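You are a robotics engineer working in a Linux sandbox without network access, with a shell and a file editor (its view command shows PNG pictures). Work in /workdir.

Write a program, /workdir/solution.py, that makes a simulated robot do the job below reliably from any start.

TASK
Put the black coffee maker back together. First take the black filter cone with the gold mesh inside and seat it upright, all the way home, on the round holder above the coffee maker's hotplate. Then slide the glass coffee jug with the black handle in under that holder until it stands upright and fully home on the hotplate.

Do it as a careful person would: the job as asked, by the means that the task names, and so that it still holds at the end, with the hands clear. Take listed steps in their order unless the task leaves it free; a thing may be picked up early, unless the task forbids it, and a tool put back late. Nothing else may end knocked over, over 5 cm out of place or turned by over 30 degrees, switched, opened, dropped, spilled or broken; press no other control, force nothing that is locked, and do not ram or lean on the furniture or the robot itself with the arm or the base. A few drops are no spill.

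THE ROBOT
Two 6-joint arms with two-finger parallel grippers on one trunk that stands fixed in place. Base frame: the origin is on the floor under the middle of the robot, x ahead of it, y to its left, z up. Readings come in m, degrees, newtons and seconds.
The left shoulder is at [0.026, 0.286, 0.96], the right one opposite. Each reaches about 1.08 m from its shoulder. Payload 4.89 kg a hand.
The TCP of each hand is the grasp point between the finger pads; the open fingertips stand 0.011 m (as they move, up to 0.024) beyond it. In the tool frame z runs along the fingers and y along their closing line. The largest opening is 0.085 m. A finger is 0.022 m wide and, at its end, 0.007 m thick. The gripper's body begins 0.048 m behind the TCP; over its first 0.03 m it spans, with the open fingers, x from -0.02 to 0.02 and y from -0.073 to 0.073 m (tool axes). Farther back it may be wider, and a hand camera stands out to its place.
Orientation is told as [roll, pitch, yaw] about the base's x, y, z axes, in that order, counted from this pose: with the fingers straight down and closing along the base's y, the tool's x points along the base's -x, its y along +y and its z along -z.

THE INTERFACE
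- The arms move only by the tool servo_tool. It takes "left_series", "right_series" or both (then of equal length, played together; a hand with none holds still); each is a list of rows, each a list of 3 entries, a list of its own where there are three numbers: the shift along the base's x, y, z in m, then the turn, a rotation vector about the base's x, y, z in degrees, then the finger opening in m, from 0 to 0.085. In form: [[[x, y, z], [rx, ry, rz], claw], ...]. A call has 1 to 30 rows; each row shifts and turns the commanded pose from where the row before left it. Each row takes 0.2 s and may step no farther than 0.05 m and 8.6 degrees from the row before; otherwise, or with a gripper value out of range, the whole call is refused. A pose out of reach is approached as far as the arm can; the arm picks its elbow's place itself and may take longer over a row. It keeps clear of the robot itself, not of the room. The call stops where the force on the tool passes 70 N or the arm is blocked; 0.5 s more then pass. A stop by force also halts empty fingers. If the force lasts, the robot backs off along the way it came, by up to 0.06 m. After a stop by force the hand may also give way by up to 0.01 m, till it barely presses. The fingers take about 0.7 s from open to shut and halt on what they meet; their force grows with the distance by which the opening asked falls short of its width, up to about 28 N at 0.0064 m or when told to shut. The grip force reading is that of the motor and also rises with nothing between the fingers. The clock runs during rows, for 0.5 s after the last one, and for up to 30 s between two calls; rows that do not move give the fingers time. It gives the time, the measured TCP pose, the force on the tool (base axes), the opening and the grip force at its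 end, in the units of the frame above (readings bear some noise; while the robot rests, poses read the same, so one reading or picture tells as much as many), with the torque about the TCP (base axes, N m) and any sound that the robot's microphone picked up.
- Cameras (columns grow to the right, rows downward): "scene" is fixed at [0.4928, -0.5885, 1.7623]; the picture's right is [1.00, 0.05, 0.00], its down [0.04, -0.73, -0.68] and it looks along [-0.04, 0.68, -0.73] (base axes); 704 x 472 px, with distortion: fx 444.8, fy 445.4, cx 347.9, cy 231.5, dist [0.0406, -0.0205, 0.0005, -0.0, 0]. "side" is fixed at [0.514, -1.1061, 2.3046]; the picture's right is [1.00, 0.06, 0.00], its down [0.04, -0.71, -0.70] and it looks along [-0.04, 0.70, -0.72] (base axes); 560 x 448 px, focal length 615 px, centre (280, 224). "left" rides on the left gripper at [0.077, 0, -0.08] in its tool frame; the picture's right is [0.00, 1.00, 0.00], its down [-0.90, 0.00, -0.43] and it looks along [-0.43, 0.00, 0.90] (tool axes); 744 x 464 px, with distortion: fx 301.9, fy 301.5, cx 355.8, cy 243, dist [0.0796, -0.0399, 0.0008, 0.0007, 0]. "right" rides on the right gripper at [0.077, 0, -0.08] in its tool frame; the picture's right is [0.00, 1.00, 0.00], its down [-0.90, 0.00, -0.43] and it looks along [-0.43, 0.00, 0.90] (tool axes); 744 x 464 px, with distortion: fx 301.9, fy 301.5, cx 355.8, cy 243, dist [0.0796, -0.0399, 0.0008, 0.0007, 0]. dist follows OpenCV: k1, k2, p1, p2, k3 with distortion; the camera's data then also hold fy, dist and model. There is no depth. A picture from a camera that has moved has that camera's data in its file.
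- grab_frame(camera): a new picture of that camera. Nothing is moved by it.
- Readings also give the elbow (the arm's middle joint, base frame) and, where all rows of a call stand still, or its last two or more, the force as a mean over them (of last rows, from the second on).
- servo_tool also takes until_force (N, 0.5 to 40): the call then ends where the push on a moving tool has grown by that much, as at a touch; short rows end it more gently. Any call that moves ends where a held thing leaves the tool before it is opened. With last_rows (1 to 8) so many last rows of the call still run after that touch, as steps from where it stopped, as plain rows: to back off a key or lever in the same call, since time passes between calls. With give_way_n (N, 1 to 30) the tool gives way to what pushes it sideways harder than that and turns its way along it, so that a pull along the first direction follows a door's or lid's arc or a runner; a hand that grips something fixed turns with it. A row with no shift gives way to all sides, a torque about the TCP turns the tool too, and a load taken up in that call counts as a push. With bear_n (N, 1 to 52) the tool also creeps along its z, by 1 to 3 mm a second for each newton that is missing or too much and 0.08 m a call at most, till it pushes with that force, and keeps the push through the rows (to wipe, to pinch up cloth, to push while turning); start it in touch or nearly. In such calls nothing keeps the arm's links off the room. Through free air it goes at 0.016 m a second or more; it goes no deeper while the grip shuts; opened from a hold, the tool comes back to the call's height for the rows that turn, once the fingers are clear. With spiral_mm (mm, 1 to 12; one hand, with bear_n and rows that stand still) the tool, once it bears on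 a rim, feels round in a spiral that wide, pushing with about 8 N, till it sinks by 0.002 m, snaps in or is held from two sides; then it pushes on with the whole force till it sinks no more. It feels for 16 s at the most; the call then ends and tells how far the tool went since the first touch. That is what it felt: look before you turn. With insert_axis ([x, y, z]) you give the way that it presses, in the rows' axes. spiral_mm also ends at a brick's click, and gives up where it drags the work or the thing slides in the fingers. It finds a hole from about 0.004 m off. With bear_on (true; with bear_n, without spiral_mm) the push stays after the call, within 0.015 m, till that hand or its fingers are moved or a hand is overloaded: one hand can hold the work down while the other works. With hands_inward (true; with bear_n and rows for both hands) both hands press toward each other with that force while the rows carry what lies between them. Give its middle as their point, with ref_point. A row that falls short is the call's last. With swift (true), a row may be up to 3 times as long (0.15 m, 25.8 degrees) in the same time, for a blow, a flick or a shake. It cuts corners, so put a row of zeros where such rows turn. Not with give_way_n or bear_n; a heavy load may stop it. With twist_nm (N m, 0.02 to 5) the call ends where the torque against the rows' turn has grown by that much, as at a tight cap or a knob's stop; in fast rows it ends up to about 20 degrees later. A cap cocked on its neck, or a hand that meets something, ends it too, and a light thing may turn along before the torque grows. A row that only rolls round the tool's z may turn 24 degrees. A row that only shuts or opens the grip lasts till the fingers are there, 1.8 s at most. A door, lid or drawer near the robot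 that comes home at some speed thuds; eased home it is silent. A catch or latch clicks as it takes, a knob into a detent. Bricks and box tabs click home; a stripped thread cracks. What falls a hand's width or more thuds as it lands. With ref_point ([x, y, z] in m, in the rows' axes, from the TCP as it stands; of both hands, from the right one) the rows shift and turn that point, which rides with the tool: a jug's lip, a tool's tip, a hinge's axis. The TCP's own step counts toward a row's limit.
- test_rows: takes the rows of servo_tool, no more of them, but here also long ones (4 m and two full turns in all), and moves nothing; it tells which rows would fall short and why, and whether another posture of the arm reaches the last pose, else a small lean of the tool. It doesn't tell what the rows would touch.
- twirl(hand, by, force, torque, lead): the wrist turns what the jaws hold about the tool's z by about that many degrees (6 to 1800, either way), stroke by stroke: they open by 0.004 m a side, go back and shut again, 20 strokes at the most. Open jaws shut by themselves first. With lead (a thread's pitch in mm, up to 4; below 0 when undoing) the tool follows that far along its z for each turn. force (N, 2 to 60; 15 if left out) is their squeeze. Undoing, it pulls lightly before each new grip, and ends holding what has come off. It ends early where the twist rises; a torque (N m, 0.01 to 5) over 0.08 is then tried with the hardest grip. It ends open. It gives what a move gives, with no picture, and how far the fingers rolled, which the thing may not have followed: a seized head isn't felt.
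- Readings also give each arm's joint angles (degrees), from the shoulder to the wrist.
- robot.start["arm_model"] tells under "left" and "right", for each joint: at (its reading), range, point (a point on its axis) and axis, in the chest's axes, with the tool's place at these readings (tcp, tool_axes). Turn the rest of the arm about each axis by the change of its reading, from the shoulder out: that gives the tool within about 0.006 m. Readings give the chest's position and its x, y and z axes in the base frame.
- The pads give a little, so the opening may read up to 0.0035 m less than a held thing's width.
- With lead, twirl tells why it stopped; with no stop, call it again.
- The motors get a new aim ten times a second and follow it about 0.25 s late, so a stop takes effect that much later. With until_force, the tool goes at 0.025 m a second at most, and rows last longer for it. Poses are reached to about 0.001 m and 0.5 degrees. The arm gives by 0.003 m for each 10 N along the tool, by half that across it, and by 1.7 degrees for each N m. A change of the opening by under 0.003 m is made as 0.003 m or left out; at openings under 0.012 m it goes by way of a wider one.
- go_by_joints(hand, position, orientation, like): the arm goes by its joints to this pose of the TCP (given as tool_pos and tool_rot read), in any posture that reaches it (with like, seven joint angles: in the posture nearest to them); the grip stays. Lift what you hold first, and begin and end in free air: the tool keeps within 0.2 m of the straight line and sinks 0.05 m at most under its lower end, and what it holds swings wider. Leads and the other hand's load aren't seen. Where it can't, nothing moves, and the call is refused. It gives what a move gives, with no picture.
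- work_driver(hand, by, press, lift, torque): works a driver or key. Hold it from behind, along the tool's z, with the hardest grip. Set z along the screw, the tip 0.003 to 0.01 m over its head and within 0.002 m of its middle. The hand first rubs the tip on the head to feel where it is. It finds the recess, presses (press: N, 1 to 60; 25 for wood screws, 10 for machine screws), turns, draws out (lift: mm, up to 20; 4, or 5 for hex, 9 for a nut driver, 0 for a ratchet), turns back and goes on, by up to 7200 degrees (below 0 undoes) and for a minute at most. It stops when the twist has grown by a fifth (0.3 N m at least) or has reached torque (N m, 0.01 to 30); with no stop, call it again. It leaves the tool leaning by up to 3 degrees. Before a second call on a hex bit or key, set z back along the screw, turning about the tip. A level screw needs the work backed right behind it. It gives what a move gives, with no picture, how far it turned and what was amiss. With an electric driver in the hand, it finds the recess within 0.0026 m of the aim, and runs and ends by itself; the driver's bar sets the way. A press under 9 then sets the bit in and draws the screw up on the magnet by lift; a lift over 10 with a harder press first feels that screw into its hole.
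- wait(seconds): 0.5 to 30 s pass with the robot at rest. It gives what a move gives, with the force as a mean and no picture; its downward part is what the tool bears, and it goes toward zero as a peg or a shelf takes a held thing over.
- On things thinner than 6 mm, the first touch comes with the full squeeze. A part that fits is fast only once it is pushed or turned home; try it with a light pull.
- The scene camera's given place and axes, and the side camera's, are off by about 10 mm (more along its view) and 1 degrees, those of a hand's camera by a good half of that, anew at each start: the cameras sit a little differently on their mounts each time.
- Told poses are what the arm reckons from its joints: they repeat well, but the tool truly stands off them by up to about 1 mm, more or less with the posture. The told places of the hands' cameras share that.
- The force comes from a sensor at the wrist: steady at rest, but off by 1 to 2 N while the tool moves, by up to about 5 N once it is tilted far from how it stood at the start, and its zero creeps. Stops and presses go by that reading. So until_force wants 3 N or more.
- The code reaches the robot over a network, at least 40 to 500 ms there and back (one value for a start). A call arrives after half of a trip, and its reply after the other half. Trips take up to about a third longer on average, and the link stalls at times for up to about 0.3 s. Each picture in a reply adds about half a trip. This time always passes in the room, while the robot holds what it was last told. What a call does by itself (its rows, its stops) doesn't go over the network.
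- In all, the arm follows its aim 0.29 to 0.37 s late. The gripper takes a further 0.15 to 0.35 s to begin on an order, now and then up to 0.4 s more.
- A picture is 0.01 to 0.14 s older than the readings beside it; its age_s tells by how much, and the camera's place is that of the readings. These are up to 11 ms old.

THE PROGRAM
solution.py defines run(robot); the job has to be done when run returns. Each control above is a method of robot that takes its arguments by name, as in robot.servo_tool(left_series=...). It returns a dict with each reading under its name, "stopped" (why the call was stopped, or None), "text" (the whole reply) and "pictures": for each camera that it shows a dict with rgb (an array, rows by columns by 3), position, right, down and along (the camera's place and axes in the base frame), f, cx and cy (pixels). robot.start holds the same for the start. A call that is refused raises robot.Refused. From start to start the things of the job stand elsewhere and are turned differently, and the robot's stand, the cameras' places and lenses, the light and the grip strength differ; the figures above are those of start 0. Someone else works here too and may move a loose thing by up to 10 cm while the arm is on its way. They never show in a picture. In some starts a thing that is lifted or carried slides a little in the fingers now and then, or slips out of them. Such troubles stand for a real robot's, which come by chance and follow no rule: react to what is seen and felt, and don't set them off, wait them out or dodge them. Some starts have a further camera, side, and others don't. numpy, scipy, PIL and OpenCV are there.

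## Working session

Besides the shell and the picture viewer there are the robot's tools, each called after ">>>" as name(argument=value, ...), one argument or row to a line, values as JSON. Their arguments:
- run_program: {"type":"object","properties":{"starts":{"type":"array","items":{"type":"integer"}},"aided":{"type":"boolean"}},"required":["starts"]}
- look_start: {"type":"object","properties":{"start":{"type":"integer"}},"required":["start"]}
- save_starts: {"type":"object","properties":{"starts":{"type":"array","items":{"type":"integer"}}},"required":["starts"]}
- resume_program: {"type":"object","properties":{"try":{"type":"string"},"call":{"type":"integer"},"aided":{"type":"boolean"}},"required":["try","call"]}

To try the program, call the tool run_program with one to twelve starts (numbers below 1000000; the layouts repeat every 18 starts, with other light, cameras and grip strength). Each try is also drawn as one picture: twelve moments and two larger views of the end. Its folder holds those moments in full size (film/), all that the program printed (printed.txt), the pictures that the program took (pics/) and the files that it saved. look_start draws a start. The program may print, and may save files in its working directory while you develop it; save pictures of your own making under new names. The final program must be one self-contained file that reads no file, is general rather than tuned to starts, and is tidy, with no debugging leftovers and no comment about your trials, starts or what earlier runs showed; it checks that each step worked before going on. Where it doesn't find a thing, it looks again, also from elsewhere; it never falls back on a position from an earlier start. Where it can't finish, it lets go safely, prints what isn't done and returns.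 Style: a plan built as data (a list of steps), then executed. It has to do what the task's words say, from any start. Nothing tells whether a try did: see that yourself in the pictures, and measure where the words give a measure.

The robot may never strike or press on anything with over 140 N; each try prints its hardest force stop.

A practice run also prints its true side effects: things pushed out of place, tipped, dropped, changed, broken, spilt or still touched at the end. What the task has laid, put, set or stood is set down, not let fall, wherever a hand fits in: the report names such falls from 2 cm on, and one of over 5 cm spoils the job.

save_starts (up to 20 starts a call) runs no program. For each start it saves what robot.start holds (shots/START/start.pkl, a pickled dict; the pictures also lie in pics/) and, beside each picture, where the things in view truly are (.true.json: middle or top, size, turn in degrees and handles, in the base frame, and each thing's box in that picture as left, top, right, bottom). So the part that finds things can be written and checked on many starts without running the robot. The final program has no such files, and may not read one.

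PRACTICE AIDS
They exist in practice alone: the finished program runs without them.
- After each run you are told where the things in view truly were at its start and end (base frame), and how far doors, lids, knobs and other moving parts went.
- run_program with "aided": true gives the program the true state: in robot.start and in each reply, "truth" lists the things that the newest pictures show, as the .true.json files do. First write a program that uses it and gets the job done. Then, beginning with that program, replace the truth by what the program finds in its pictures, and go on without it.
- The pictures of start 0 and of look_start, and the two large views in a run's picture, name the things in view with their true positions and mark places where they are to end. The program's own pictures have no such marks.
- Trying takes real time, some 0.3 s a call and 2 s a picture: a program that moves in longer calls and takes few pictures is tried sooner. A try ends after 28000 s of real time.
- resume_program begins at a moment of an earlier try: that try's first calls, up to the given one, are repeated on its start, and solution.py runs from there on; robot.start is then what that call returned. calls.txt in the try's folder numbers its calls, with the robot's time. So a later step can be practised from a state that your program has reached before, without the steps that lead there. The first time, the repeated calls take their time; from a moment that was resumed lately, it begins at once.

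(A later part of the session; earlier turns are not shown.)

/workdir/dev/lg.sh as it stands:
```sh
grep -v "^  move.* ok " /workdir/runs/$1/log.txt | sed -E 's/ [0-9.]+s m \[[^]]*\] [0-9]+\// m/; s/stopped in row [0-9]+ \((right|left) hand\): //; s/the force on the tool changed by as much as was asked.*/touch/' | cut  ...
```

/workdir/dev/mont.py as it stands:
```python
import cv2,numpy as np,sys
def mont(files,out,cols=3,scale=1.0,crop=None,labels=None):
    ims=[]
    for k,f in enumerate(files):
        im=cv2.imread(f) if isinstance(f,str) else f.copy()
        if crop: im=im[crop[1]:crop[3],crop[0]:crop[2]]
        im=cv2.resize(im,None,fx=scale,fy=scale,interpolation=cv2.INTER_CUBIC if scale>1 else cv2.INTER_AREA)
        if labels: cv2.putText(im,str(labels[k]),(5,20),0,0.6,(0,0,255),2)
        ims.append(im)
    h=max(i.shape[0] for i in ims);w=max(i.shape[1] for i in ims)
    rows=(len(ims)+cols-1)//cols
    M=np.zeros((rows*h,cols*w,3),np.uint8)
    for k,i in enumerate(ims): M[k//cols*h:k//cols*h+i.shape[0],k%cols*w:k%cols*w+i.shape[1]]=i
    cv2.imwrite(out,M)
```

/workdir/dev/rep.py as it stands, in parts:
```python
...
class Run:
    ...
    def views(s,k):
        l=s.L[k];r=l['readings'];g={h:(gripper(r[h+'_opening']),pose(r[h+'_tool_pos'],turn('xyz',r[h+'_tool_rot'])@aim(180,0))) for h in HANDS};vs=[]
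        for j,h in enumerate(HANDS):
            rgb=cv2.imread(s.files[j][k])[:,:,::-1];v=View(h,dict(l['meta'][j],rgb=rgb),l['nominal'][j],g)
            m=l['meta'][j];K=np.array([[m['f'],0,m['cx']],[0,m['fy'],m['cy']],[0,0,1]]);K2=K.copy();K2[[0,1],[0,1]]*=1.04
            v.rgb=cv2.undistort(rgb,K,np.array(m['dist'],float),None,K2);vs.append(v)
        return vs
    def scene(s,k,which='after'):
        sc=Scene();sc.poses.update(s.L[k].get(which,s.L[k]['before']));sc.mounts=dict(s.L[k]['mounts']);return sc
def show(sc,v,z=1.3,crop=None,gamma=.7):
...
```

>>> run_program(
  starts=[20,22],
)

```text
start 20: the program ran to its end; ended at 256 s after 143 calls; force stops 0; side effects: none; picture: runs/013_start20/film.png
truly, at the start (base frame, m): permanent mesh coffee filter middle [0.548, 0.202, 0.988], turned -90.0 degrees; coffee maker filter seat top [0.548, 0.22, 1.098], turned -84.0 degrees; coffee jug middle [0.632, -0.094, 0.962], turned 99.0 degrees; coffee maker hotplate top [0.548, 0.22, 0.94], turned -84.0 degrees; coffee maker water tank middle [0.531, 0.379, 1.133], turned -84.0 degrees; microwave timer dial middle [0.633, -0.104, 1.529], turned to 0.0 degrees (shut 0.0, open 300.0); hood light button middle [0.566, -0.34, 1.476], slid to -0.0 (shut 0.0, open 0.003); coffee maker middle [0.54, 0.295, 1.077], turned -84.0 degrees; microwave door middle [0.661, 0.131, 1.576], turned to 0.0 degrees (shut 0.0, open 100.0); coffee maker switch middle [0.468, 0.177, 0.921], slid to -0.0 (shut 0.0, open 0.003); coffee maker plug middle [0.71, 0.488, 1.1], turned 0.0 degrees
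truly, at the end (base frame, m): permanent mesh coffee filter middle [0.547, 0.202, 1.146], turned -93.0 degrees; coffee maker filter seat top [0.548, 0.22, 1.098], turned -84.0 degrees; coffee jug middle [0.547, 0.196, 1.002], turned -93.0 degrees; coffee maker hotplate top [0.548, 0.22, 0.94], turned -84.0 degrees; coffee maker switch middle [0.468, 0.177, 0.921], slid to -0.0 (shut 0.0, open 0.003); kitchen roll middle [0.8, -0.075, 1.021], turned -90.0 degrees; coffee maker water tank middle [0.531, 0.379, 1.133], turned -84.0 degrees; kitchen roll holder middle [0.8, -0.075, 1.062], turned -90.0 degrees; toaster cancel button middle [0.768, 0.086, 0.936], slid to -0.0 (shut 0.0, open 0.002); coffee maker middle [0.54, 0.295, 1.077], turned -84.0 degrees; toaster lever middle [0.824, 0.153, 1.023], slid to -0.0 (shut 0.0, open 0.072); microwave timer dial middle [0.633, -0.104, 1.529], turned to 0.0 degrees (shut 0.0, open 300.0); toaster browning dial middle [0.823, 0.062, 0.936], turned to 100.0 degrees (shut 0.0, open 250.0); kitchen roll middle [0.87, -0.19, 1.012], turned -90.0 degrees; cutlery drawer middle [0.606, -0.11, 0.777], slid to 0.0 (shut 0.0, open 0.408); toaster middle [0.834, 0.181, 0.99], turned -20.0 degrees
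truly, parts that move: microwave timer dial turns from 0 (shut) to 300 (open) degrees: 0 at the start, 0 to 0 on the way, 0 at the end; hood light button slides from 0 (shut) to 3 (open) mm: -0 at the start, -0 to -0 on the way, -0 at the end; microwave door turns from 0 (shut) to 100 (open) degrees: 0 at the start, 0 to 0 on the way, 0 at the end; coffee maker switch slides from 0 (shut) to 3 (open) mm: -0 at the start, -0 to -0 on the way, -0 at the end; toaster cancel button slides from 0 (shut) to 2 (open) mm: -0 at the start, -0 to -0 on the way, -0 at the end; toaster lever slides from 0 (shut) to 72 (open) mm: -0 at the start, -0 to -0 on the way, -0 at the end; toaster browning dial turns from 0 (shut) to 250 (open) degrees: 100 at the start, 100 to 100 on the way, 100 at the end; cutlery drawer slides from 0 (shut) to 408 (open) mm: 0 at the start, 0 to 0 on the way, 0 at the end
Trouble: the jug is no longer where it was seen
Done: the filter is seated on its holder and the jug stands home on the hotplate.

start 22: the program ran to its end; ended at 221 s after 141 calls; force stops 0; side effects: none; picture: runs/013_start22/film.png
truly, at the start (base frame, m): permanent mesh coffee filter middle [0.648, 0.102, 0.988], turned -90.0 degrees; coffee maker filter seat top [0.648, 0.12, 1.098], turned -84.0 degrees; coffee jug middle [0.656, -0.102, 0.962], turned -75.0 degrees; coffee maker water tank middle [0.631, 0.279, 1.133], turned -84.0 degrees; coffee maker middle [0.64, 0.195, 1.077], turned -84.0 degrees; coffee maker switch middle [0.568, 0.077, 0.921], slid to -0.0 (shut 0.0, open 0.003); microwave timer dial middle [0.733, -0.204, 1.529], turned to 0.0 degrees (shut 0.0, open 300.0)
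truly, at the end (base frame, m): permanent mesh coffee filter middle [0.647, 0.103, 1.146], turned -93.0 degrees; coffee maker filter seat top [0.648, 0.12, 1.098], turned -84.0 degrees; coffee jug middle [0.647, 0.096, 1.002], turned -93.0 degrees; coffee maker hotplate top [0.648, 0.12, 0.94], turned -84.0 degrees; coffee maker switch middle [0.568, 0.077, 0.921], slid to -0.0 (shut 0.0, open 0.003); kitchen roll middle [0.9, -0.175, 1.021], turned -90.0 degrees; coffee maker water tank middle [0.631, 0.279, 1.133], turned -84.0 degrees; kitchen roll holder middle [0.9, -0.175, 1.062], turned -90.0 degrees; toaster cancel button middle [0.868, -0.014, 0.936], slid to -0.0 (shut 0.0, open 0.002); coffee maker middle [0.64, 0.195, 1.077], turned -84.0 degrees; toaster lever middle [0.924, 0.052, 1.023], slid to -0.0 (shut 0.0, open 0.072); microwave timer dial middle [0.733, -0.204, 1.529], turned to 0.0 degrees (shut 0.0, open 300.0); toaster browning dial middle [0.923, -0.038, 0.936], turned to 100.0 degrees (shut 0.0, open 250.0); kitchen roll middle [0.97, -0.29, 1.012], turned -90.0 degrees; cutlery drawer middle [0.706, -0.21, 0.777], slid to 0.0 (shut 0.0, open 0.408); toaster middle [0.934, 0.081, 0.99], turned -20.0 degrees
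truly, parts that move: coffee maker switch slides from 0 (shut) to 3 (open) mm: -0 at the start, -0 to -0 on the way, -0 at the end; microwave timer dial turns from 0 (shut) to 300 (open) degrees: 0 at the start, 0 to 0 on the way, 0 at the end; hood light button slides from 0 (shut) to 3 (open) mm: -0 at the start, -0 to -0 on the way, -0 at the end; toaster cancel button slides from 0 (shut) to 2 (open) mm: -0 at the start, -0 to -0 on the way, -0 at the end; toaster lever slides from 0 (shut) to 72 (open) mm: -0 at the start, -0 to -0 on the way, -0 at the end; toaster browning dial turns from 0 (shut) to 250 (open) degrees: 100 at the start, 100 to 100 on the way, 100 at the end; cutlery drawer slides from 0 (shut) to 408 (open) mm: 0 at the start, 0 to 0 on the way, 0 at the end; utensil drawer slides from 0 (shut) to 408 (open) mm: 0 at the start, 0 to 0 on the way, 0 at the end
Trouble: the filter is no longer where it was seen
Done: the filter is seated on its holder and the jug stands home on the hotplate.
```

>>> resume_program(
  try="007_start20",
  call=74,
)

```text
start 20: the program ran to its end; ended at 355 s after 132 calls; force stops 0; side effects: none; picture: runs/014_start20/film.png
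truly, at the start (base frame, m): permanent mesh coffee filter middle [0.548, 0.202, 0.988], turned -90.0 degrees; coffee maker filter seat top [0.548, 0.22, 1.098], turned -84.0 degrees; coffee jug middle [0.632, -0.094, 0.962], turned 99.0 degrees; coffee maker hotplate top [0.548, 0.22, 0.94], turned -84.0 degrees; coffee maker water tank middle [0.531, 0.379, 1.133], turned -84.0 degrees; microwave timer dial middle [0.633, -0.104, 1.529], turned to 0.0 degrees (shut 0.0, open 300.0); hood light button middle [0.566, -0.34, 1.476], slid to -0.0 (shut 0.0, open 0.003); coffee maker middle [0.54, 0.295, 1.077], turned -84.0 degrees; microwave door middle [0.661, 0.131, 1.576], turned to 0.0 degrees (shut 0.0, open 100.0); coffee maker switch middle [0.468, 0.177, 0.921], slid to -0.0 (shut 0.0, open 0.003); coffee maker plug middle [0.71, 0.488, 1.1], turned 0.0 degrees
truly, at the end (base frame, m): permanent mesh coffee filter middle [0.547, 0.201, 1.146], turned -93.0 degrees; coffee maker filter seat top [0.548, 0.22, 1.098], turned -84.0 degrees; coffee jug middle [0.547, 0.197, 1.002], turned -93.0 degrees; coffee maker hotplate top [0.548, 0.22, 0.94], turned -84.0 degrees; coffee maker switch middle [0.468, 0.177, 0.921], slid to -0.0 (shut 0.0, open 0.003); kitchen roll middle [0.8, -0.075, 1.021], turned -90.0 degrees; coffee maker water tank middle [0.531, 0.379, 1.133], turned -84.0 degrees; kitchen roll holder middle [0.8, -0.075, 1.062], turned -90.0 degrees; toaster cancel button middle [0.768, 0.086, 0.936], slid to -0.0 (shut 0.0, open 0.002); coffee maker middle [0.54, 0.295, 1.077], turned -84.0 degrees; toaster lever middle [0.824, 0.153, 1.023], slid to -0.0 (shut 0.0, open 0.072); microwave timer dial middle [0.633, -0.104, 1.529], turned to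 0.0 degrees (shut 0.0, open 300.0); toaster browning dial middle [0.823, 0.062, 0.936], turned to 100.0 degrees (shut 0.0, open 250.0); kitchen roll middle [0.87, -0.19, 1.012], turned -90.0 degrees; cutlery drawer middle [0.606, -0.11, 0.777], slid to 0.0 (shut 0.0, open 0.408); toaster middle [0.834, 0.181, 0.99], turned -20.0 degrees
truly, parts that move: microwave timer dial turns from 0 (shut) to 300 (open) degrees: 0 at the start, 0 to 0 on the way, 0 at the end; hood light button slides from 0 (shut) to 3 (open) mm: -0 at the start, -0 to -0 on the way, -0 at the end; microwave door turns from 0 (shut) to 100 (open) degrees: 0 at the start, 0 to 0 on the way, 0 at the end; coffee maker switch slides from 0 (shut) to 3 (open) mm: -0 at the start, -0 to -0 on the way, -0 at the end; toaster cancel button slides from 0 (shut) to 2 (open) mm: -0 at the start, -0 to -0 on the way, -0 at the end; cutlery drawer slides from 0 (shut) to 408 (open) mm: 0 at the start, 0 to 0 on the way, 0 at the end; toaster browning dial turns from 0 (shut) to 250 (open) degrees: 100 at the start, 100 to 100 on the way, 100 at the end; toaster lever slides from 0 (shut) to 72 (open) mm: -0 at the start, -0 to -0 on the way, -0 at the end
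Done: the filter is seated on its holder and the jug stands home on the hotplate.
```

```bash
cd /workdir && sed -E 's/ [0-9.]+s m \[[^]]*\] [0-9]+\// m/; s/stopped in row [0-9]+ \((right|left) hand\): //; s/the force on the tool changed by as much as was asked.*/touch/' runs/014_start20/log.txt | cut -c1-170 | head -52
```

```text
  move 148.1 ok [0.3845, -0.0608, 1.2007] [0.0, 0.0, -12.6] F [0.5, 2.2, 0.2] 0.0852 [32, -3, 0, 84, 81, 90, 44] 
  move 152.3 ok [0.4962, -0.0059, 1.1693] [-0.1, 34.9, -102.7] F [-0.6, 0.8, 1.3] 0.0852 [19, -1, 0, 99, 117, 61, 127] 
  move 155.0 ok [0.5369, 0.022, 1.1197] [0.4, 57.0, -92.0] F [-1.3, 1.1, 2.5] 0.0852 [12, 8, 0, 107, 136, 36, 116] 
  move 164.2 ok [0.534, -0.0498, 1.0895] [0.4, 57.0, -92.0] F [-0.4, 1.4, 1.9] 0.0852 [4, 4, 0, 113, 127, 34, 102] 
  move 166.8 ok [0.5343, -0.0496, 1.0915] [0.2, -0.1, -92.7] F [0.7, 0.8, 0.1] 0.0852 [25, 13, 0, 83, 96, 90, 118] 
  move 169.0 ok [0.5192, -0.2494, 1.0895] [-0.2, -0.1, -93.1] F [-0.1, 1.9, 0.1] 0.0852 [4, -2, 0, 100, 98, 90, 98] 
look 4 - m0.90 f [178.8 -3.2 -0.0 | -0.0 0.0 -2.9] 207/0.87 j [397.5 -3.3 0.0 | 0.0 0.0 0.2] 612/0.72
  move 174.8 ok [0.5195, -0.2506, 1.0642] [0.1, 0.3, -93.1] F [0.7, 0.8, 0.6] 0.0452 [4, -2, 0, 104, 102, 90, 97] 
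look 5 - m0.89 f [178.9 -3.1 -0.0 | -0.0 0.0 -2.8] 207/0.87 j [397.6 -2.7 0.0 | 0.0 0.0 0.2] 649/0.57
  move 180.7 ok [0.5203, -0.2511, 1.0188] [-0.3, -0.2, -92.6] F [1.6, 1.1, 0.3] 0.0452 [4, 0, 0, 108, 108, 90, 97] 
look 6 - m0.90 f [179.0 -3.1 -0.0 | -0.0 0.0 -2.8] 207/0.87 j [397.7 -2.9 0.0 | -0.0 0.0 0.1] 761/0.68
  move 187.0 ok [0.5207, -0.251, 1.0387] [0.0, -0.4, -92.6] F [1.1, 0.8, -3.0] 0.0136 [4, -1, 0, 106, 105, 90, 97] 
look 7 jug 1.3s j [396.7 -1.5 20.1 | 0.5 0.5 0.5] 665/0.75 m [547.9 219.4 900.0 | 0.0 0.0 -84.1] 217/0.89
  move 191.0 ok [0.5436, -0.2345, 1.0395] [-0.5, -0.7, -92.6] F [0.6, 1.4, -2.5] 0.0136 [6, 3, 0, 102, 104, 91, 99] 
look 8 jug 1.1s j [386.9 20.2 15.7 | 0.4 -3.5 0.5] 653/0.77 m [547.8 219.3 900.0 | 0.0 0.0 -84.1] 216/0.90 SLID [7.4 0.6 -4.7 | 0.4 -3.8 -0.0]
  move 193.8 ok [0.5445, -0.2356, 1.0395] [-0.9, 2.7, -92.6] F [0.6, 1.2, -2.7] 0.0136 [4, 3, 0, 102, 104, 87, 97] 
look 9 jug 1.2s j [380.8 19.9 19.7 | -0.2 -0.1 0.5] 631/0.76 m [547.8 219.4 900.0 | -0.0 0.0 -84.1] 217/0.89
  move 196.8 ok [0.5438, -0.2348, 1.0397] [-0.6, 2.8, -93.1] F [0.6, 1.0, -3.1] 0.0136 [5, 3, 0, 102, 105, 87, 98] 
look 10 jug 1.3s j [379.9 20.5 20.0 | -0.0 -0.1 0.0] 639/0.76 m [547.8 219.3 900.0 | -0.0 0.0 -84.1] 218/0.89
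  move 204.3 ok [0.6499, -0.2801, 1.0392] [-0.8, 3.2, -93.1] F [0.0, 0.7, -2.4] 0.0136 [-1, 15, 0, 88, 102, 87, 92] 
look 11 jug 1.4s j [419.0 128.1 20.0 | -0.3 0.1 0.2] 597/0.75 m [547.9 219.4 900.0 | -0.0 0.0 -84.1] 217/0.89
  move 207.8 ok [0.651, -0.2815, 1.0262] [-0.7, 3.2, -93.1] F [0.0, 1.0, -1.8] 0.0136 [-1, 15, 0, 90, 104, 87, 92] 
look 12 jug 1.4s j [420.1 129.4 6.9 | -0.2 0.2 0.1] 589/0.76 m [547.9 219.3 900.0 | -0.0 0.0 -84.1] 217/0.89
  move 211.5 NOT [0.652, -0.2811, 1.0205] [-0.4, 2.7, -93.0] F [0.8, 1.4, -2.4] 0.0136 [-1, 16, 0, 90, 106, 87, 92] touch
  move 215.0 ok [0.6513, -0.2828, 1.0656] [-0.3, 2.7, -93.0] F [0.1, 0.3, -0.2] 0.0448 [-1, 14, 0, 85, 99, 87, 92] 
  move 216.2 ok [0.6515, -0.2842, 1.09] [-0.3, 2.7, -93.0] F [0.5, 0.5, 0.2] 0.0448 [-1, 14, 0, 82, 96, 87, 92] 
look 13 - m0.90 f [178.9 -3.1 -0.0 | 0.0 0.0 -2.8] 207/0.87 j [420.3 130.4 0.0 | 0.0 0.0 0.2] 531/0.80
  move 220.7 ok [0.5334, -0.0505, 1.0902] [-0.3, 2.7, -93.0] F [-0.1, 0.3, 0.5] 0.0448 [24, 12, 0, 84, 98, 88, 117] 
  move 223.1 ok [0.5333, -0.0505, 1.0903] [-0.2, 57.0, -96.2] F [-0.8, 0.2, 2.2] 0.0448 [4, 3, 0, 116, 134, 34, 108] 
  move 224.5 ok [0.5191, -0.1114, 1.0897] [-0.3, 57.0, -96.3] F [-0.1, 0.7, 1.3] 0.0448 [-4, -3, 0, 119, 119, 33, 94] 
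look 14 - m0.88 f [179.0 -3.3 -0.0 | 0.0 0.0 -2.9] 473/0.84 j [420.6 129.8 0.0 | 0.0 0.0 0.1] 104/0.93
  move 232.9 ok [0.5227, -0.0828, 1.0085] [0.3, 57.3, -95.7] F [-0.5, 1.3, 1.9] 0.0448 [0, 7, 0, 125, 141, 33, 101] 
look 15 - 1.2s j [420.4 130.3 0.0 | 0.0 0.0 0.1] 15/0.91 m [547.5 219.2 900.0 | -0.0 0.0 -84.0] 282/0.89 f [179.3 -3.0 -0.0 | 0.0 0.0 -2.9] 591/0.77
  move 237.5 ok [0.5264, -0.0451, 0.9844] [-0.2, 56.9, -96.0] F [-0.5, 0.6, 1.2] 0.0448 [5, 13, 0, 124, 153, 35, 109] 
look 16 - 1.3s j [420.3 130.5 0.0 | 0.0 0.0 0.1] 5/0.99 m [547.2 219.2 900.0 | -0.0 0.0 -84.0] 270/0.87 f [179.4 -2.9 -0.0 | 0.0 0.0 -2.5] 724/0.69
  move 244.6 ok [0.5264, -0.0448, 1.04] [-0.2, 56.8, -96.0] F [-0.3, 0.8, -0.1] 0.014 [5, 7, 0, 120, 143, 35, 109] 
look 17 filter 1.5s f [178.9 -3.4 54.6 | 0.0 -0.1 -2.8] 661/0.85 m [547.5 219.2 900.0 | -0.0 0.0 -83.9] 276/0.83
  move 248.3 ok [0.5351, -0.0266, 1.0412] [0.2, 56.8, -93.0] F [-0.8, 0.5, 0.5] 0.014 [7, 10, 0, 117, 141, 35, 108] 
look 18 filter 1.5s f [160.3 0.5 55.8 | 0.2 -0.2 -0.3] 661/0.85 m [547.7 219.2 900.0 | -0.0 0.0 -83.9] 270/0.84
  move 258.2 ok [0.535, -0.0268, 1.214] [-0.5, 56.9, -93.1] F [-0.8, 0.1, -0.3] 0.014 [7, 0, 0, 99, 113, 34, 107] 
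look 19 filter 1.3s f [160.3 -0.6 228.7 | -0.2 0.0 0.4] 581/0.88 m [547.9 219.3 900.0 | -0.0 0.0 -84.0] 217/0.89
  move 263.8 ok [0.5379, 0.0438, 1.213] [0.1, 57.1, -92.6] F [-0.7, -0.3, 0.4] 0.014 [15, 6, 0, 96, 126, 37, 120] 
look 20 filter 1.2s f [92.5 -1.1 225.1 | 0.1 -2.1 0.3] 605/0.89 m [547.9 219.4 900.0 | -0.0 0.0 -84.1] 238/0.90 SLID [3.1 -0.1 -2.8 | -0.1 -2.3 -0.1]
  move 266.8 ok [0.5389, 0.0428, 1.2135] [-0.4, 59.2, -93.6] F [-0.9, 0.3, 0.5] 0.014 [14, 6, 0, 97, 130, 35, 121] 
look 21 filter 1.1s f [90.3 0.4 228.7 | -0.2 0.0 -0.2] 605/0.90 m [547.9 219.4 900.0 | -0.0 0.0 -84.1] 238/0.90
  move 270.8 ok [0.5401, 0.0777, 1.2053] [-0.4, 59.2, -93.5] F [-1.0, 0.3, 1.0] 0.014 [18, 10, 0, 95, 136, 37, 127] 
look 22 filter 1.1s f [55.3 -0.3 220.4 | -0.2 0.0 -0.1] 606/0.90 m [547.9 219.4 900.0 | -0.0 0.0 -84.1] 239/0.90
  move 275.8 ok [0.5436, 0.1331, 1.1968] [0.3, 59.3, -92.9] F [-1.1, 0.3, 1.2] 0.014 [23, 15, 0, 91, 143, 40, 134] 
look 23 filter 0.9s f [0.2 0.6 212.1 | 0.2 0.1 0.0] 531/0.84 m [548.0 219.8 900.0 | -0.0 0.0 -84.1] 275/0.88
  move 278.5 ok [0.5428, 0.134, 1.189] [0.2, 59.3, -92.9] F [0.0, 1.1, 0.9] 0.014 [23, 16, 0, 92, 144, 40, 134] 
look 24 filter 0.9s f [-0.4 -0.2 204.4 | 0.1 -0.0 0.2] 527/0.84 m [547.8 219.9 900.0 | -0.0 0.0 -84.2] 278/0.86
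  move 282.0 NOT [0.5431, 0.1326, 1.1816] [0.2, 59.5, -92.9] F [-0.7, 0.3, 1.4] 0.014 [23, 16, 0, 92, 145, 39, 134] touch
```

View /workdir/runs/014_start20/film.png

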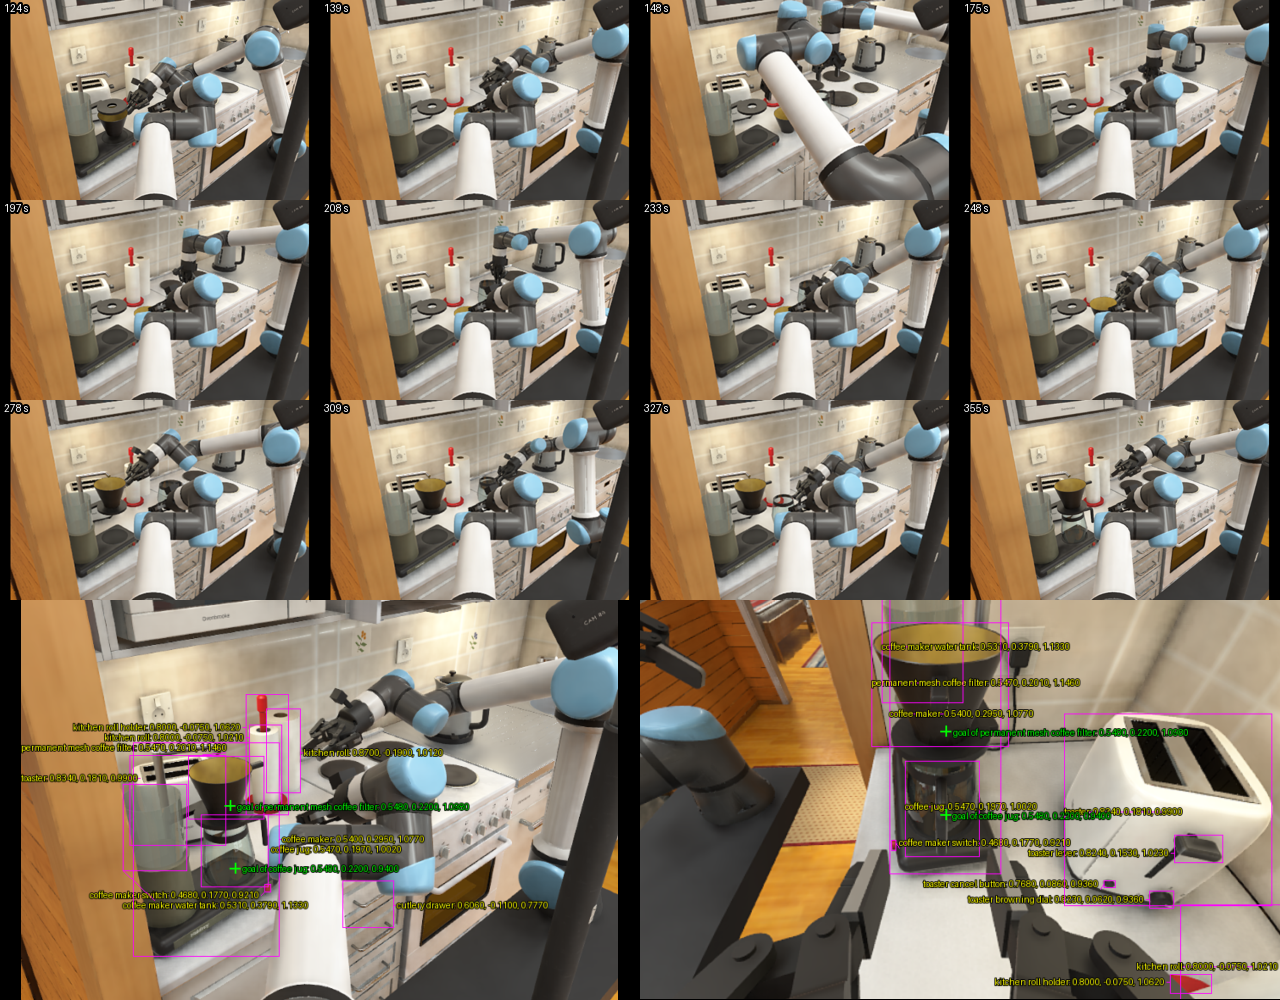

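```bash
cd /workdir && sh dev/lg.sh 012_start22 150 | tail -12; grep -n "" runs/012_start22/log.txt | grep -E "left the|no longer|slipped" | cut -c1-200; awk '{print $1,$2,$4}' runs/012_start22/calls.txt | tail -62 | head -30 | tr '\n' ';'
```

```text
look 23 - m0.83 j [420.1 127.9 0.0 | 0.0 -0.0 0.5] 112/0.93
look 24 - m0.89 j [419.9 129.4 0.0 | 0.0 -0.0 0.7] 240/0.84
look 25 - m0.89 j [419.5 130.6 0.0 | 0.0 -0.0 0.8] 132/0.91
look 26 - m0.89 j [419.9 129.7 0.0 | 0.0 -0.0 0.8] 454/0.79
look 27 - m0.85 j [420.0 128.1 0.0 | 0.0 -0.0 0.6] 112/0.92
look 28 - m0.89 j [420.0 129.4 0.0 | 0.0 -0.0 0.7] 232/0.84
look 29 - m0.89 j [419.8 129.7 0.0 | 0.0 -0.0 0.8] 121/0.90
look 30 - m0.90 j [419.7 129.7 0.0 | 0.0 -0.0 0.8] 446/0.78
look 31 - m0.85 j [419.8 128.0 0.0 | 0.0 -0.0 0.5] 111/0.94
look 32 - m0.89 j [420.0 129.5 0.0 | 0.0 -0.0 0.7] 233/0.85
PRINT Not done: find the filter and the jug; stand the jug out of the way, handle outward; seat the filter on its holder; slide the jug home on the ho
mounts ['[-0.5 -1.1 -2.6 | -0.1 0.1 -0.6]', '[1.8 -0.7 5.8 | -0.5 0.2 0.2]']
34:  move 103.5 NOT [0.6358, -0.1197, 1.0412] [0.0, 56.7, -93.1] F [-1.7, -0.4, -2.4] 0.0 [-4, 16, 0, 104, 119, 33, 89] stopped in row 17 (right hand): the held thing left the tool; the commanded pose
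35:PRINT Trouble: the filter slipped out of the fingers
75 137.6 servo_tool;76 137.7 grab_frame;77 137.8 grab_frame;78 144.9 servo_tool;79 148.4 servo_tool;80 150.5 servo_tool;81 150.6 grab_frame;82 150.7 grab_frame;83 159.3 servo_tool;84 161.0 servo_tool;85 162.7 servo_tool;86 162.9 grab_frame;87 163.0 grab_frame;88 168.7 servo_tool;89 172.6 servo_tool;90 174.7 servo_tool;91 174.7 grab_frame;92 174.9 grab_frame;93 181.5 servo_tool;94 181.5 grab_frame;95 181.9 grab_frame;96 188.4 servo_tool;97 191.8 servo_tool;98 193.9 servo_tool;99 194.0 grab_frame;100 194.2 grab_frame;101 202.6 servo_tool;102 204.3 servo_tool;103 205.9 servo_tool;104 206.0 grab_frame;
```

>>> resume_program(
  try="012_start22",
  call=77,
)

```text
start 22: the program ran to its end; ended at 648 s after 335 calls; force stops 0; side effects: none; picture: runs/015_start22/film.png
truly, at the start (base frame, m): permanent mesh coffee filter middle [0.648, 0.102, 0.988], turned -90.0 degrees; coffee maker filter seat top [0.648, 0.12, 1.098], turned -84.0 degrees; coffee jug middle [0.656, -0.102, 0.962], turned -75.0 degrees; coffee maker water tank middle [0.631, 0.279, 1.133], turned -84.0 degrees; coffee maker middle [0.64, 0.195, 1.077], turned -84.0 degrees; coffee maker switch middle [0.568, 0.077, 0.921], slid to -0.0 (shut 0.0, open 0.003); microwave timer dial middle [0.733, -0.204, 1.529], turned to 0.0 degrees (shut 0.0, open 300.0)
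truly, at the end (base frame, m): permanent mesh coffee filter middle [0.646, 0.102, 1.146], turned -93.0 degrees; coffee maker filter seat top [0.648, 0.12, 1.098], turned -84.0 degrees; coffee jug middle [0.646, 0.097, 1.002], turned -93.0 degrees; coffee maker hotplate top [0.648, 0.12, 0.94], turned -84.0 degrees; coffee maker switch middle [0.568, 0.077, 0.921], slid to -0.0 (shut 0.0, open 0.003); kitchen roll middle [0.9, -0.175, 1.021], turned -90.0 degrees; coffee maker water tank middle [0.631, 0.279, 1.133], turned -84.0 degrees; kitchen roll holder middle [0.9, -0.175, 1.062], turned -90.0 degrees; toaster cancel button middle [0.868, -0.014, 0.936], slid to -0.0 (shut 0.0, open 0.002); coffee maker middle [0.64, 0.195, 1.077], turned -84.0 degrees; toaster lever middle [0.924, 0.052, 1.023], slid to -0.0 (shut 0.0, open 0.072); microwave timer dial middle [0.733, -0.204, 1.529], turned to 0.0 degrees (shut 0.0, open 300.0); toaster browning dial middle [0.923, -0.038, 0.936], turned to 100.0 degrees (shut 0.0, open 250.0); kitchen roll middle [0.97, -0.29, 1.012], turned -90.0 degrees; cutlery drawer middle [0.706, -0.21, 0.777], slid to 0.0 (shut 0.0, open 0.408); toaster middle [0.934, 0.081, 0.99], turned -20.0 degrees
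truly, parts that move: coffee maker switch slides from 0 (shut) to 3 (open) mm: -0 at the start, -0 to -0 on the way, -0 at the end; microwave timer dial turns from 0 (shut) to 300 (open) degrees: 0 at the start, 0 to 0 on the way, 0 at the end; hood light button slides from 0 (shut) to 3 (open) mm: -0 at the start, -0 to -0 on the way, -0 at the end; toaster cancel button slides from 0 (shut) to 2 (open) mm: -0 at the start, -0 to -0 on the way, -0 at the end; toaster lever slides from 0 (shut) to 72 (open) mm: -0 at the start, -0 to -0 on the way, -0 at the end; toaster browning dial turns from 0 (shut) to 250 (open) degrees: 100 at the start, 100 to 100 on the way, 100 at the end; cutlery drawer slides from 0 (shut) to 408 (open) mm: 0 at the start, 0 to 0 on the way, 0 at the end; utensil drawer slides from 0 (shut) to 408 (open) mm: 0 at the start, 0 to 0 on the way, 0 at the end
Trouble: the filter slipped out of the fingers
Trouble: the filter has slid in the fingers
Trouble: the filter slipped out of the fingers
Trouble: the jug has slid in the fingers
Trouble: the jug has slid in the fingers
Trouble: the jug slipped out of the fingers
Trouble: the jug has slid in the fingers
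Done: the filter is seated on its holder and the jug stands home on the hotplate.
```

```bash
cd /workdir && cat > dev/fl.sh <<'EOF'
sed -E 's/ [0-9.]+s / /; s/m \[[^]]*\] [0-9]+\/[0-9.]+//; s/stopped in row [0-9]+ \((right|left) hand\): //; s/the force on the tool changed by as much as was asked.*/touch/; s/\] \[[-0-9, ]+\] F/] F/; s/ \[[-0-9, ]+\] ($|[a-z])/ \1/' /workdir/runs/$1/log.txt | cut -c1-170
EOF
sh dev/fl.sh 015_start22 | head -60
```

```text
  move 146.9 ok [0.4859, -0.1634, 1.2006] [-0.1, -0.1, -12.3] F [-0.7, -0.1, -0.4] 0.0847 
  move 150.7 ok [0.5978, -0.1091, 1.1686] [0.1, 35.0, -102.7] F [-1.5, -0.7, -1.5] 0.0847 
  move 152.9 ok [0.6384, -0.0802, 1.1205] [-0.1, 57.0, -92.4] F [-1.9, -0.8, -1.7] 0.0847 
  move 161.5 ok [0.6336, -0.1506, 1.0897] [-0.1, 57.1, -92.5] F [-1.7, -0.2, -2.4] 0.0847 
  move 165.5 ok [0.6337, -0.1505, 1.0898] [-0.4, -15.0, -2.3] F [-0.4, 0.0, -0.6] 0.0847 
  move 167.2 ok [0.5123, -0.1748, 1.0899] [0.2, -15.1, -2.9] F [0.4, -0.1, -0.9] 0.0847 
look 4 -  j [418.8 131.6 0.0 | 0.0 0.0 0.3] 208/0.94
  move 190.0 ok [0.6326, -0.1501, 1.0895] [0.1, -15.1, -2.9] F [-0.5, -0.2, -0.4] 0.0847 
  move 192.9 ok [0.6326, -0.1502, 1.0901] [-2.8, 9.5, -77.1] F [-0.3, -0.4, -0.3] 0.0847 
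  move 194.3 ok [0.6842, -0.202, 1.0901] [-2.8, 9.5, -77.0] F [-0.9, 0.0, -0.9] 0.0847 
look 5 -  f [193.1 38.3 33.1 | -55.6 48.6 -17.7] 479/0.79 j [418.6 132.2 0.0 | 0.0 0.0 0.4] 228/0.84
  move 201.9 ok [0.6839, -0.1958, 1.0207] [-6.1, 9.6, -77.6] F [-0.8, -0.2, 0.0] 0.0448 
look 6 -  f [193.2 39.1 32.5 | -55.3 48.3 -18.0] 393/0.80 j [418.6 132.5 0.0 | 0.0 0.0 0.4] 80/0.93
  move 206.3 ok [0.6771, -0.1892, 0.9758] [-6.1, 9.6, -77.6] F [-0.9, -0.1, -0.4] 0.0448 
look 7 -  f [192.8 38.1 32.7 | -56.6 48.2 -17.9] 364/0.68 j [418.5 132.8 0.0 | 0.0 0.0 0.5] 63/0.92
look 8 filter f [192.0 43.1 36.0 | -56.3 51.4 -22.1] 343/0.67  SLID [-4.9 -0.1 3.3 | 0.7 4.7 -1.7]
  move 213.2 ok [0.677, -0.1893, 1.0008] [-6.3, 9.6, -77.9] F [-0.8, -0.4, -1.9] 0.0065 
look 9 filter f [193.4 42.1 56.5 | -58.4 50.1 -24.9] 365/0.75  SLID [1.9 1.6 -0.4 | -0.5 0.2 -2.9]
  move 215.5 ok [0.6766, -0.1896, 1.0034] [-3.0, 10.4, -76.7] F [-0.9, 0.1, -1.4] 0.0065 
look 10 filter f [192.0 42.4 61.8 | -56.6 51.3 -22.3] 374/0.80 
  move 220.9 ok [0.6053, -0.2237, 1.0002] [-3.0, 10.4, -76.7] F [-0.6, -0.3, -1.1] 0.0065 
look 11 filter f [230.5 -27.3 58.4 | -56.6 51.2 -22.1] 398/0.77 
  move 230.2 ok [0.7028, -0.1194, 1.0021] [-2.9, 10.5, 56.4] F [-0.2, -0.4, -1.5] 0.0065 
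look 12 filter f [316.7 -12.4 56.5 | -76.5 -35.5 88.6] 467/0.75  SLID [2.2 3.5 -0.3 | 1.3 -0.8 -1.4]
  move 233.2 ok [0.705, -0.1182, 1.0019] [-2.3, 12.3, 57.5] F [-0.4, -0.7, -0.9] 0.0065 
look 13 filter f [317.8 -10.4 60.0 | -78.5 -36.0 89.3] 464/0.74 
  move 239.1 ok [0.6892, -0.1818, 1.0273] [32.1, -57.9, 40.8] F [-1.3, -0.7, -3.0] 0.0061 
look 14 filter f [270.5 3.0 21.4 | 0.5 -0.9 107.4] 471/0.76 
  move 241.9 ok [0.688, -0.181, 1.0103] [33.3, -57.4, 39.7] F [-1.5, -1.0, -3.2] 0.0061 
look 15 filter f [269.3 0.5 5.2 | 0.3 0.1 107.5] 431/0.77 
  move 244.9 NOT [0.6877, -0.1822, 1.0048] [33.3, -57.4, 39.7] F [-1.1, -0.7, -2.2] 0.0061 touch
  move 248.1 ok [0.6792, -0.2211, 1.0253] [33.9, -57.1, 39.1] F [-1.2, -0.6, -3.0] 0.0448 
  move 249.6 ok [0.6724, -0.2512, 1.0902] [33.5, -57.5, 39.4] F [-1.6, -0.5, -2.3] 0.0448 
look 16 -  f [268.9 0.3 0.0 | -0.0 -0.0 107.3] 507/0.83 j [437.1 138.3 0.0 | 0.0 0.0 8.0] 191/0.78
  move 253.9 ok [0.6315, -0.1495, 1.0899] [33.4, -57.5, 39.5] F [-1.7, -1.2, -2.4] 0.0448 
  move 256.8 ok [0.6329, -0.1494, 1.0895] [0.0, 0.2, 14.6] F [-0.8, -0.4, -0.3] 0.0448 
  move 258.3 ok [0.7124, -0.1289, 1.0894] [-0.1, 0.0, 14.1] F [-0.8, -0.4, -0.2] 0.0448 
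look 17 -  f [268.6 -2.1 0.0 | -0.0 -0.0 106.8] 588/0.87 j [437.7 133.5 0.0 | 0.0 0.0 8.0] 256/0.80
  move 264.9 ok [0.7129, -0.1287, 1.0336] [-0.1, -0.1, 14.1] F [-1.0, 0.1, -0.4] 0.0448 
look 18 -  f [268.5 -2.5 -0.0 | -0.0 -0.0 106.6] 703/0.84 j [438.1 132.8 0.0 | 0.0 0.0 7.9] 107/0.86
  move 270.0 ok [0.7125, -0.1288, 0.9883] [-0.1, -0.1, 14.1] F [-1.2, 0.1, -0.2] 0.0448 
look 19 -  f [266.9 -3.2 -0.0 | -0.0 -0.0 106.6] 842/0.69 j [436.4 132.6 0.0 | 0.0 0.0 7.9] 107/0.86
  move 275.7 ok [0.7129, -0.1287, 1.0083] [0.0, 0.2, 13.9] F [-1.0, -0.1, -1.5] 0.0137 
look 20 filter f [268.2 -3.0 19.8 | -0.2 0.4 106.4] 785/0.86 
  move 278.4 ok [0.7152, -0.1306, 1.0089] [-0.1, -0.4, 13.9] F [-0.7, 0.1, -1.1] 0.0137 
look 21 filter f [270.1 0.7 19.5 | 0.3 -0.0 106.4] 787/0.86 
  move 286.3 NOT [0.6538, -0.2307, 1.0096] [-0.2, -0.2, -76.8] F [-0.3, -0.4, -0.5] 0.0 the held thing left the tool; the commanded pose is now th
PRINT Trouble: the filter slipped out of the fingers
  move 289.5 ok [0.6539, -0.2306, 1.0551] [-0.1, -0.2, -76.8] F [-0.8, 0.4, -0.7] 0.0448 
  move 290.6 ok [0.654, -0.2307, 1.0895] [-0.2, -0.2, -76.8] F [-0.6, -0.2, -0.5] 0.0448 
look 22 -  f [277.3 7.6 -0.0 | -0.0 0.0 20.6] 598/0.89 j [438.6 134.9 0.0 | 0.0 0.0 9.0] 196/0.86
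  move 293.6 ok [0.6655, -0.237, 1.0901] [-0.1, 0.3, -72.1] F [-0.6, 0.1, -0.3] 0.0448 
look 23 -  f [277.3 8.3 -0.0 | -0.0 0.0 20.8] 582/0.88 j [438.2 135.5 0.0 | 0.0 0.0 9.8] 231/0.91
  move 300.0 ok [0.6653, -0.2367, 1.0329] [-0.2, -0.3, -72.6] F [-0.6, 0.0, -0.4] 0.0448 
look 24 -  f [276.9 8.8 -0.0 | -0.0 0.0 20.8] 698/0.79 j [438.1 136.2 0.0 | 0.0 0.0 9.9] 62/0.92
  move 304.6 ok [0.6654, -0.2365, 0.9884] [0.4, 0.2, -72.1] F [-0.2, 0.3, 0.0] 0.0448 
look 25 - j [438.0 136.5 0.0 | 0.0 0.0 9.9] 7/0.94  f [276.9 8.9 -0.0 | 0.0 0.0 20.8] 832/0.79
  move 309.6 ok [0.6655, -0.2369, 1.0078] [0.4, 0.1, -72.1] F [-0.5, 0.2, -1.9] 0.0141 
look 26 filter f [278.0 9.0 18.9 | -0.3 -0.3 20.6] 779/0.88 
  move 312.4 ok [0.6566, -0.229, 1.0093] [0.5, 0.4, -72.1] F [-0.5, -0.2, -1.3] 0.0137 
```

```bash
cd /workdir && sh dev/lg.sh 015_start22 150 | sed -E 's/ m \[[^]]*\] [0-9]+\/[0-9.]+//; s/ m[0-9.]+//' | sed -n 26,100p | grep -E "SLID|PRINT|NOT|look [0-9]+ -" | cut -c1-150; cd dev; cat > t8.py <<'EOF'
from rep import *
r=Run('015_start22');ims=[]
for k in (11,12,14,16):
    sc=r.scene(k);sc.poses['jug']=r.scene(7).poses['jug']
    for v in r.views(k): ims.append(show(sc,v,z=.85))
cv2.imwrite('m1.png',np.vstack([np.hstack(ims[i:i+2]) for i in range(0,8,2)]))
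EOF
python t8.py
```

```text
look 30 filter 1.3s f [174.7 0.5 0.2 | 0.2 -1.4 0.5] 791/0.85 SLID [4.6 0.2 -6.4 | 0.2 -1.5 0.2]
  move 334.0 NOT [0.6338, -0.1308, 0.992] [0.6, 2.5, -92.4] F [0.0, -0.1, -0.3] 0.0141 [14, 21, 0, 88, 110, 88, 106] touch
look 33 - f [168.8 0.3 -0.0 | -0.0 0.0 0.6] 599/0.91 j [438.0 136.5 0.0 | 0.0 0.0 9.9] 98/0.93
look 34 - f [169.2 0.2 -0.0 | -0.0 0.0 0.4] 471/0.82 j [438.3 135.7 0.0 | 0.0 0.0 9.8] 90/0.93
look 35 - f [169.1 0.4 -0.0 | 0.0 0.0 0.4] 594/0.72
look 36 - f [169.1 0.4 -0.0 | 0.0 0.0 0.6] 731/0.63
look 37 filter 1.3s f [188.0 -0.7 31.3 | -0.2 -11.0 0.4] 558/0.88 SLID [19.0 -1.1 -24.7 | -0.3 -10.9 -
PRINT Trouble: the filter has slid in the fingers
  move 368.3 NOT [0.6326, -0.1514, 0.993] [0.2, 66.2, -92.5] F [-2.2, -1.2, -1.3] 0.0141 [-9, 20, 0, 109, 115, 24, 75] touch
look 38 - f [184.4 -0.8 -0.0 | 0.0 0.0 0.4] 451/0.82 j [438.3 134.8 0.0 | 0.0 0.0 9.7] 95/0.93
look 39 - f [184.6 -0.4 -0.0 | 0.0 0.0 0.4] 474/0.83 j [438.3 135.3 0.0 | 0.0 0.0 9.7] 94/0.94
look 40 - f [184.8 -0.0 -0.0 | 0.0 0.0 0.4] 596/0.72
look 41 - 1.3s j [438.2 135.7 0.0 | 0.0 0.0 9.8] 4/0.93 f [184.7 0.2 -0.0 | 0.0 -0.0 0.0] 726/0.61
  move 393.5 NOT [0.6327, -0.1519, 1.0358] [0.2, 57.1, -92.5] F [-1.8, -0.7, -2.0] 0.0 [-7, 15, 0, 104, 113, 33, 82] the held thing left the tool; the
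PRINT Trouble: the filter slipped out of the fingers
look 42 - f [202.9 -2.4 -0.0 | 0.0 0.0 -1.9] 499/0.86 j [438.3 135.2 0.0 | 0.0 0.0 9.7] 94/0.93
look 43 - f [202.7 -2.4 -0.0 | 0.0 0.0 -1.8] 484/0.84 j [438.1 135.6 0.0 | 0.0 0.0 9.8] 90/0.94
look 44 - 1.1s j [438.1 135.9 0.0 | 0.0 0.0 9.8] 22/0.93 f [203.4 -1.9 -0.0 | 0.0 0.0 -1.9] 599/0.71
look 45 - 1.9s j [438.0 136.2 0.0 | 0.0 0.0 9.8] 20/0.93 f [203.3 -1.7 -0.0 | 0.0 0.0 -2.2] 733/0.59
look 51 filter 1.0s f [5.3 0.2 207.8 | 0.3 -3.6 -0.2] 521/0.81 SLID [4.9 0.0 -4.1 | 0.0 -3.5 0.0]
  move 456.0 NOT [0.6428, 0.0319, 1.1806] [0.2, 60.7, -92.4] F [-1.2, -0.9, -1.8] 0.0141 [10, 19, 0, 86, 127, 32, 115] touch
look 54 - f [1.1 -0.3 198.0 | 0.0 0.0 0.5] 370/0.80 j [439.1 132.9 0.0 | 0.0 0.0 9.6] 98/0.94
look 55 - f [0.5 0.9 198.0 | 0.0 0.0 0.6] 95/0.84 j [439.3 135.2 0.0 | 0.0 0.0 10.1] 425/0.90
look 56 - f [0.6 0.9 198.0 | 0.0 0.0 0.8] 94/0.84 j [439.4 136.2 0.0 | 0.0 0.0 10.3] 511/0.90
look 57 - f [0.6 0.8 198.0 | 0.0 0.0 0.7] 94/0.84 j [439.8 136.1 0.0 | 0.0 0.0 10.3] 596/0.80
  move 486.5 NOT [0.7549, -0.3869, 1.0361] [-0.1, 61.9, -83.9] F [-1.9, 0.1, -1.3] 0.0137 [-24, 39, 0, 61, 56, 41, 38] touch
look 59 jug 1.2s j [432.3 125.7 -0.3 | -0.0 -0.8 8.3] 492/0.75 SLID [24.5 0.3 -25.5 | -0.3 -1.2 -0.8]
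PRINT Trouble: the jug has slid in the fingers
  move 488.9 NOT [0.7549, -0.3873, 1.0361] [-0.1, 62.0, -83.9] F [-2.4, -0.3, 0.0] 0.0137 [-24, 39, 0, 61, 56, 41, 38] touch
look 60 - f [0.6 0.8 198.0 | 0.0 0.0 0.8] 94/0.84 j [432.4 125.4 -0.0 | 0.0 0.0 8.2] 451/0.89
look 61 - f [0.5 1.2 198.0 | 0.0 0.0 0.8] 94/0.83 j [432.6 125.6 -0.0 | 0.0 0.0 8.3] 431/0.90
look 62 - f [0.5 1.0 198.0 | 0.0 0.0 0.8] 94/0.84 j [432.7 126.0 -0.0 | 0.0 0.0 8.3] 527/0.89
look 63 - f [0.5 1.0 198.0 | 0.0 0.0 0.8] 94/0.84 j [432.5 125.9 -0.0 | 0.0 0.0 8.3] 614/0.84
look 65 jug 1.2s j [196.3 -0.1 1.5 | -0.6 -2.0 -3.7] 450/0.63 SLID [27.0 2.2 -24.9 | -0.6 -2.2 -3.7]
PRINT Trouble: the jug has slid in the fingers
  move 530.0 NOT [0.6313, -0.1425, 1.0351] [1.0, 63.0, -92.0] F [-2.9, 0.2, -1.4] 0.0141 [-7, 16, 0, 106, 114, 27, 80] touch
look 66 - f [0.6 0.4 198.0 | 0.0 0.0 0.6] 94/0.85 j [194.9 1.3 0.0 | 0.0 0.0 -3.8] 445/0.88
look 67 - f [0.6 0.7 198.0 | 0.0 0.0 0.7] 94/0.85 j [194.7 1.6 0.0 | 0.0 0.0 -3.7] 412/0.89
look 68 - f [0.5 0.7 198.0 | 0.0 0.0 0.7] 94/0.85 j [195.0 1.8 0.0 | 0.0 0.0 -3.7] 488/0.89
look 69 - f [0.5 0.7 198.0 | 0.0 0.0 0.6] 94/0.84 j [195.0 1.5 -0.0 | 0.0 0.0 -3.8] 564/0.81
  move 560.4 NOT [0.6332, -0.1306, 1.0628] [-0.3, 62.0, -92.9] F [-1.8, -0.8, -2.1] 0.0 [-6, 15, 0, 103, 112, 28, 83] the held thing left the tool; th
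PRINT Trouble: the jug slipped out of the fingers
look 72 - f [0.0 0.5 198.0 | 0.0 0.0 0.7] 95/0.87 j [183.9 -2.9 0.0 | -0.0 0.0 -0.9] 451/0.88
look 73 - f [0.7 0.5 198.0 | 0.0 0.0 0.7] 94/0.84 j [184.4 -2.8 0.0 | 0.0 0.0 -1.0] 412/0.89
look 74 - f [0.4 1.2 198.0 | 0.0 0.0 0.6] 94/0.85 j [184.2 -2.8 0.0 | 0.0 0.0 -1.1] 466/0.89
look 75 - f [0.6 0.7 198.0 | 0.0 0.0 0.6] 94/0.84 j [184.5 -3.1 -0.0 | 0.0 0.0 -1.1] 548/0.83
look 77 jug 1.3s j [197.1 0.3 11.6 | 0.1 -12.9 -0.2] 417/0.86 SLID [27.7 0.5 -14.0 | 0.2 -13.4 0.0]
PRINT Trouble: the jug has slid in the fingers
  move 590.5 NOT [0.6333, -0.1453, 1.0308] [0.0, 64.7, -92.9] F [-1.6, -0.7, -5.2] 0.0141 [-8, 17, 0, 106, 112, 26, 78] touch
look 78 - f [0.1 0.2 198.0 | 0.0 0.0 0.6] 95/0.89 j [195.7 1.0 0.0 | 0.0 0.0 0.5] 434/0.89
look 79 - f [0.6 0.7 198.0 | 0.0 0.0 0.6] 94/0.84 j [196.0 1.2 0.0 | 0.0 0.0 0.6] 414/0.88
look 80 - f [0.4 1.1 198.0 | 0.0 0.0 0.6] 94/0.85 j [196.1 1.3 0.0 | 0.0 0.0 0.6] 476/0.88
look 81 - f [0.5 0.8 198.0 | 0.0 0.0 0.5] 94/0.85 j [196.3 0.9 0.0 | 0.0 0.0 0.5] 548/0.80
```

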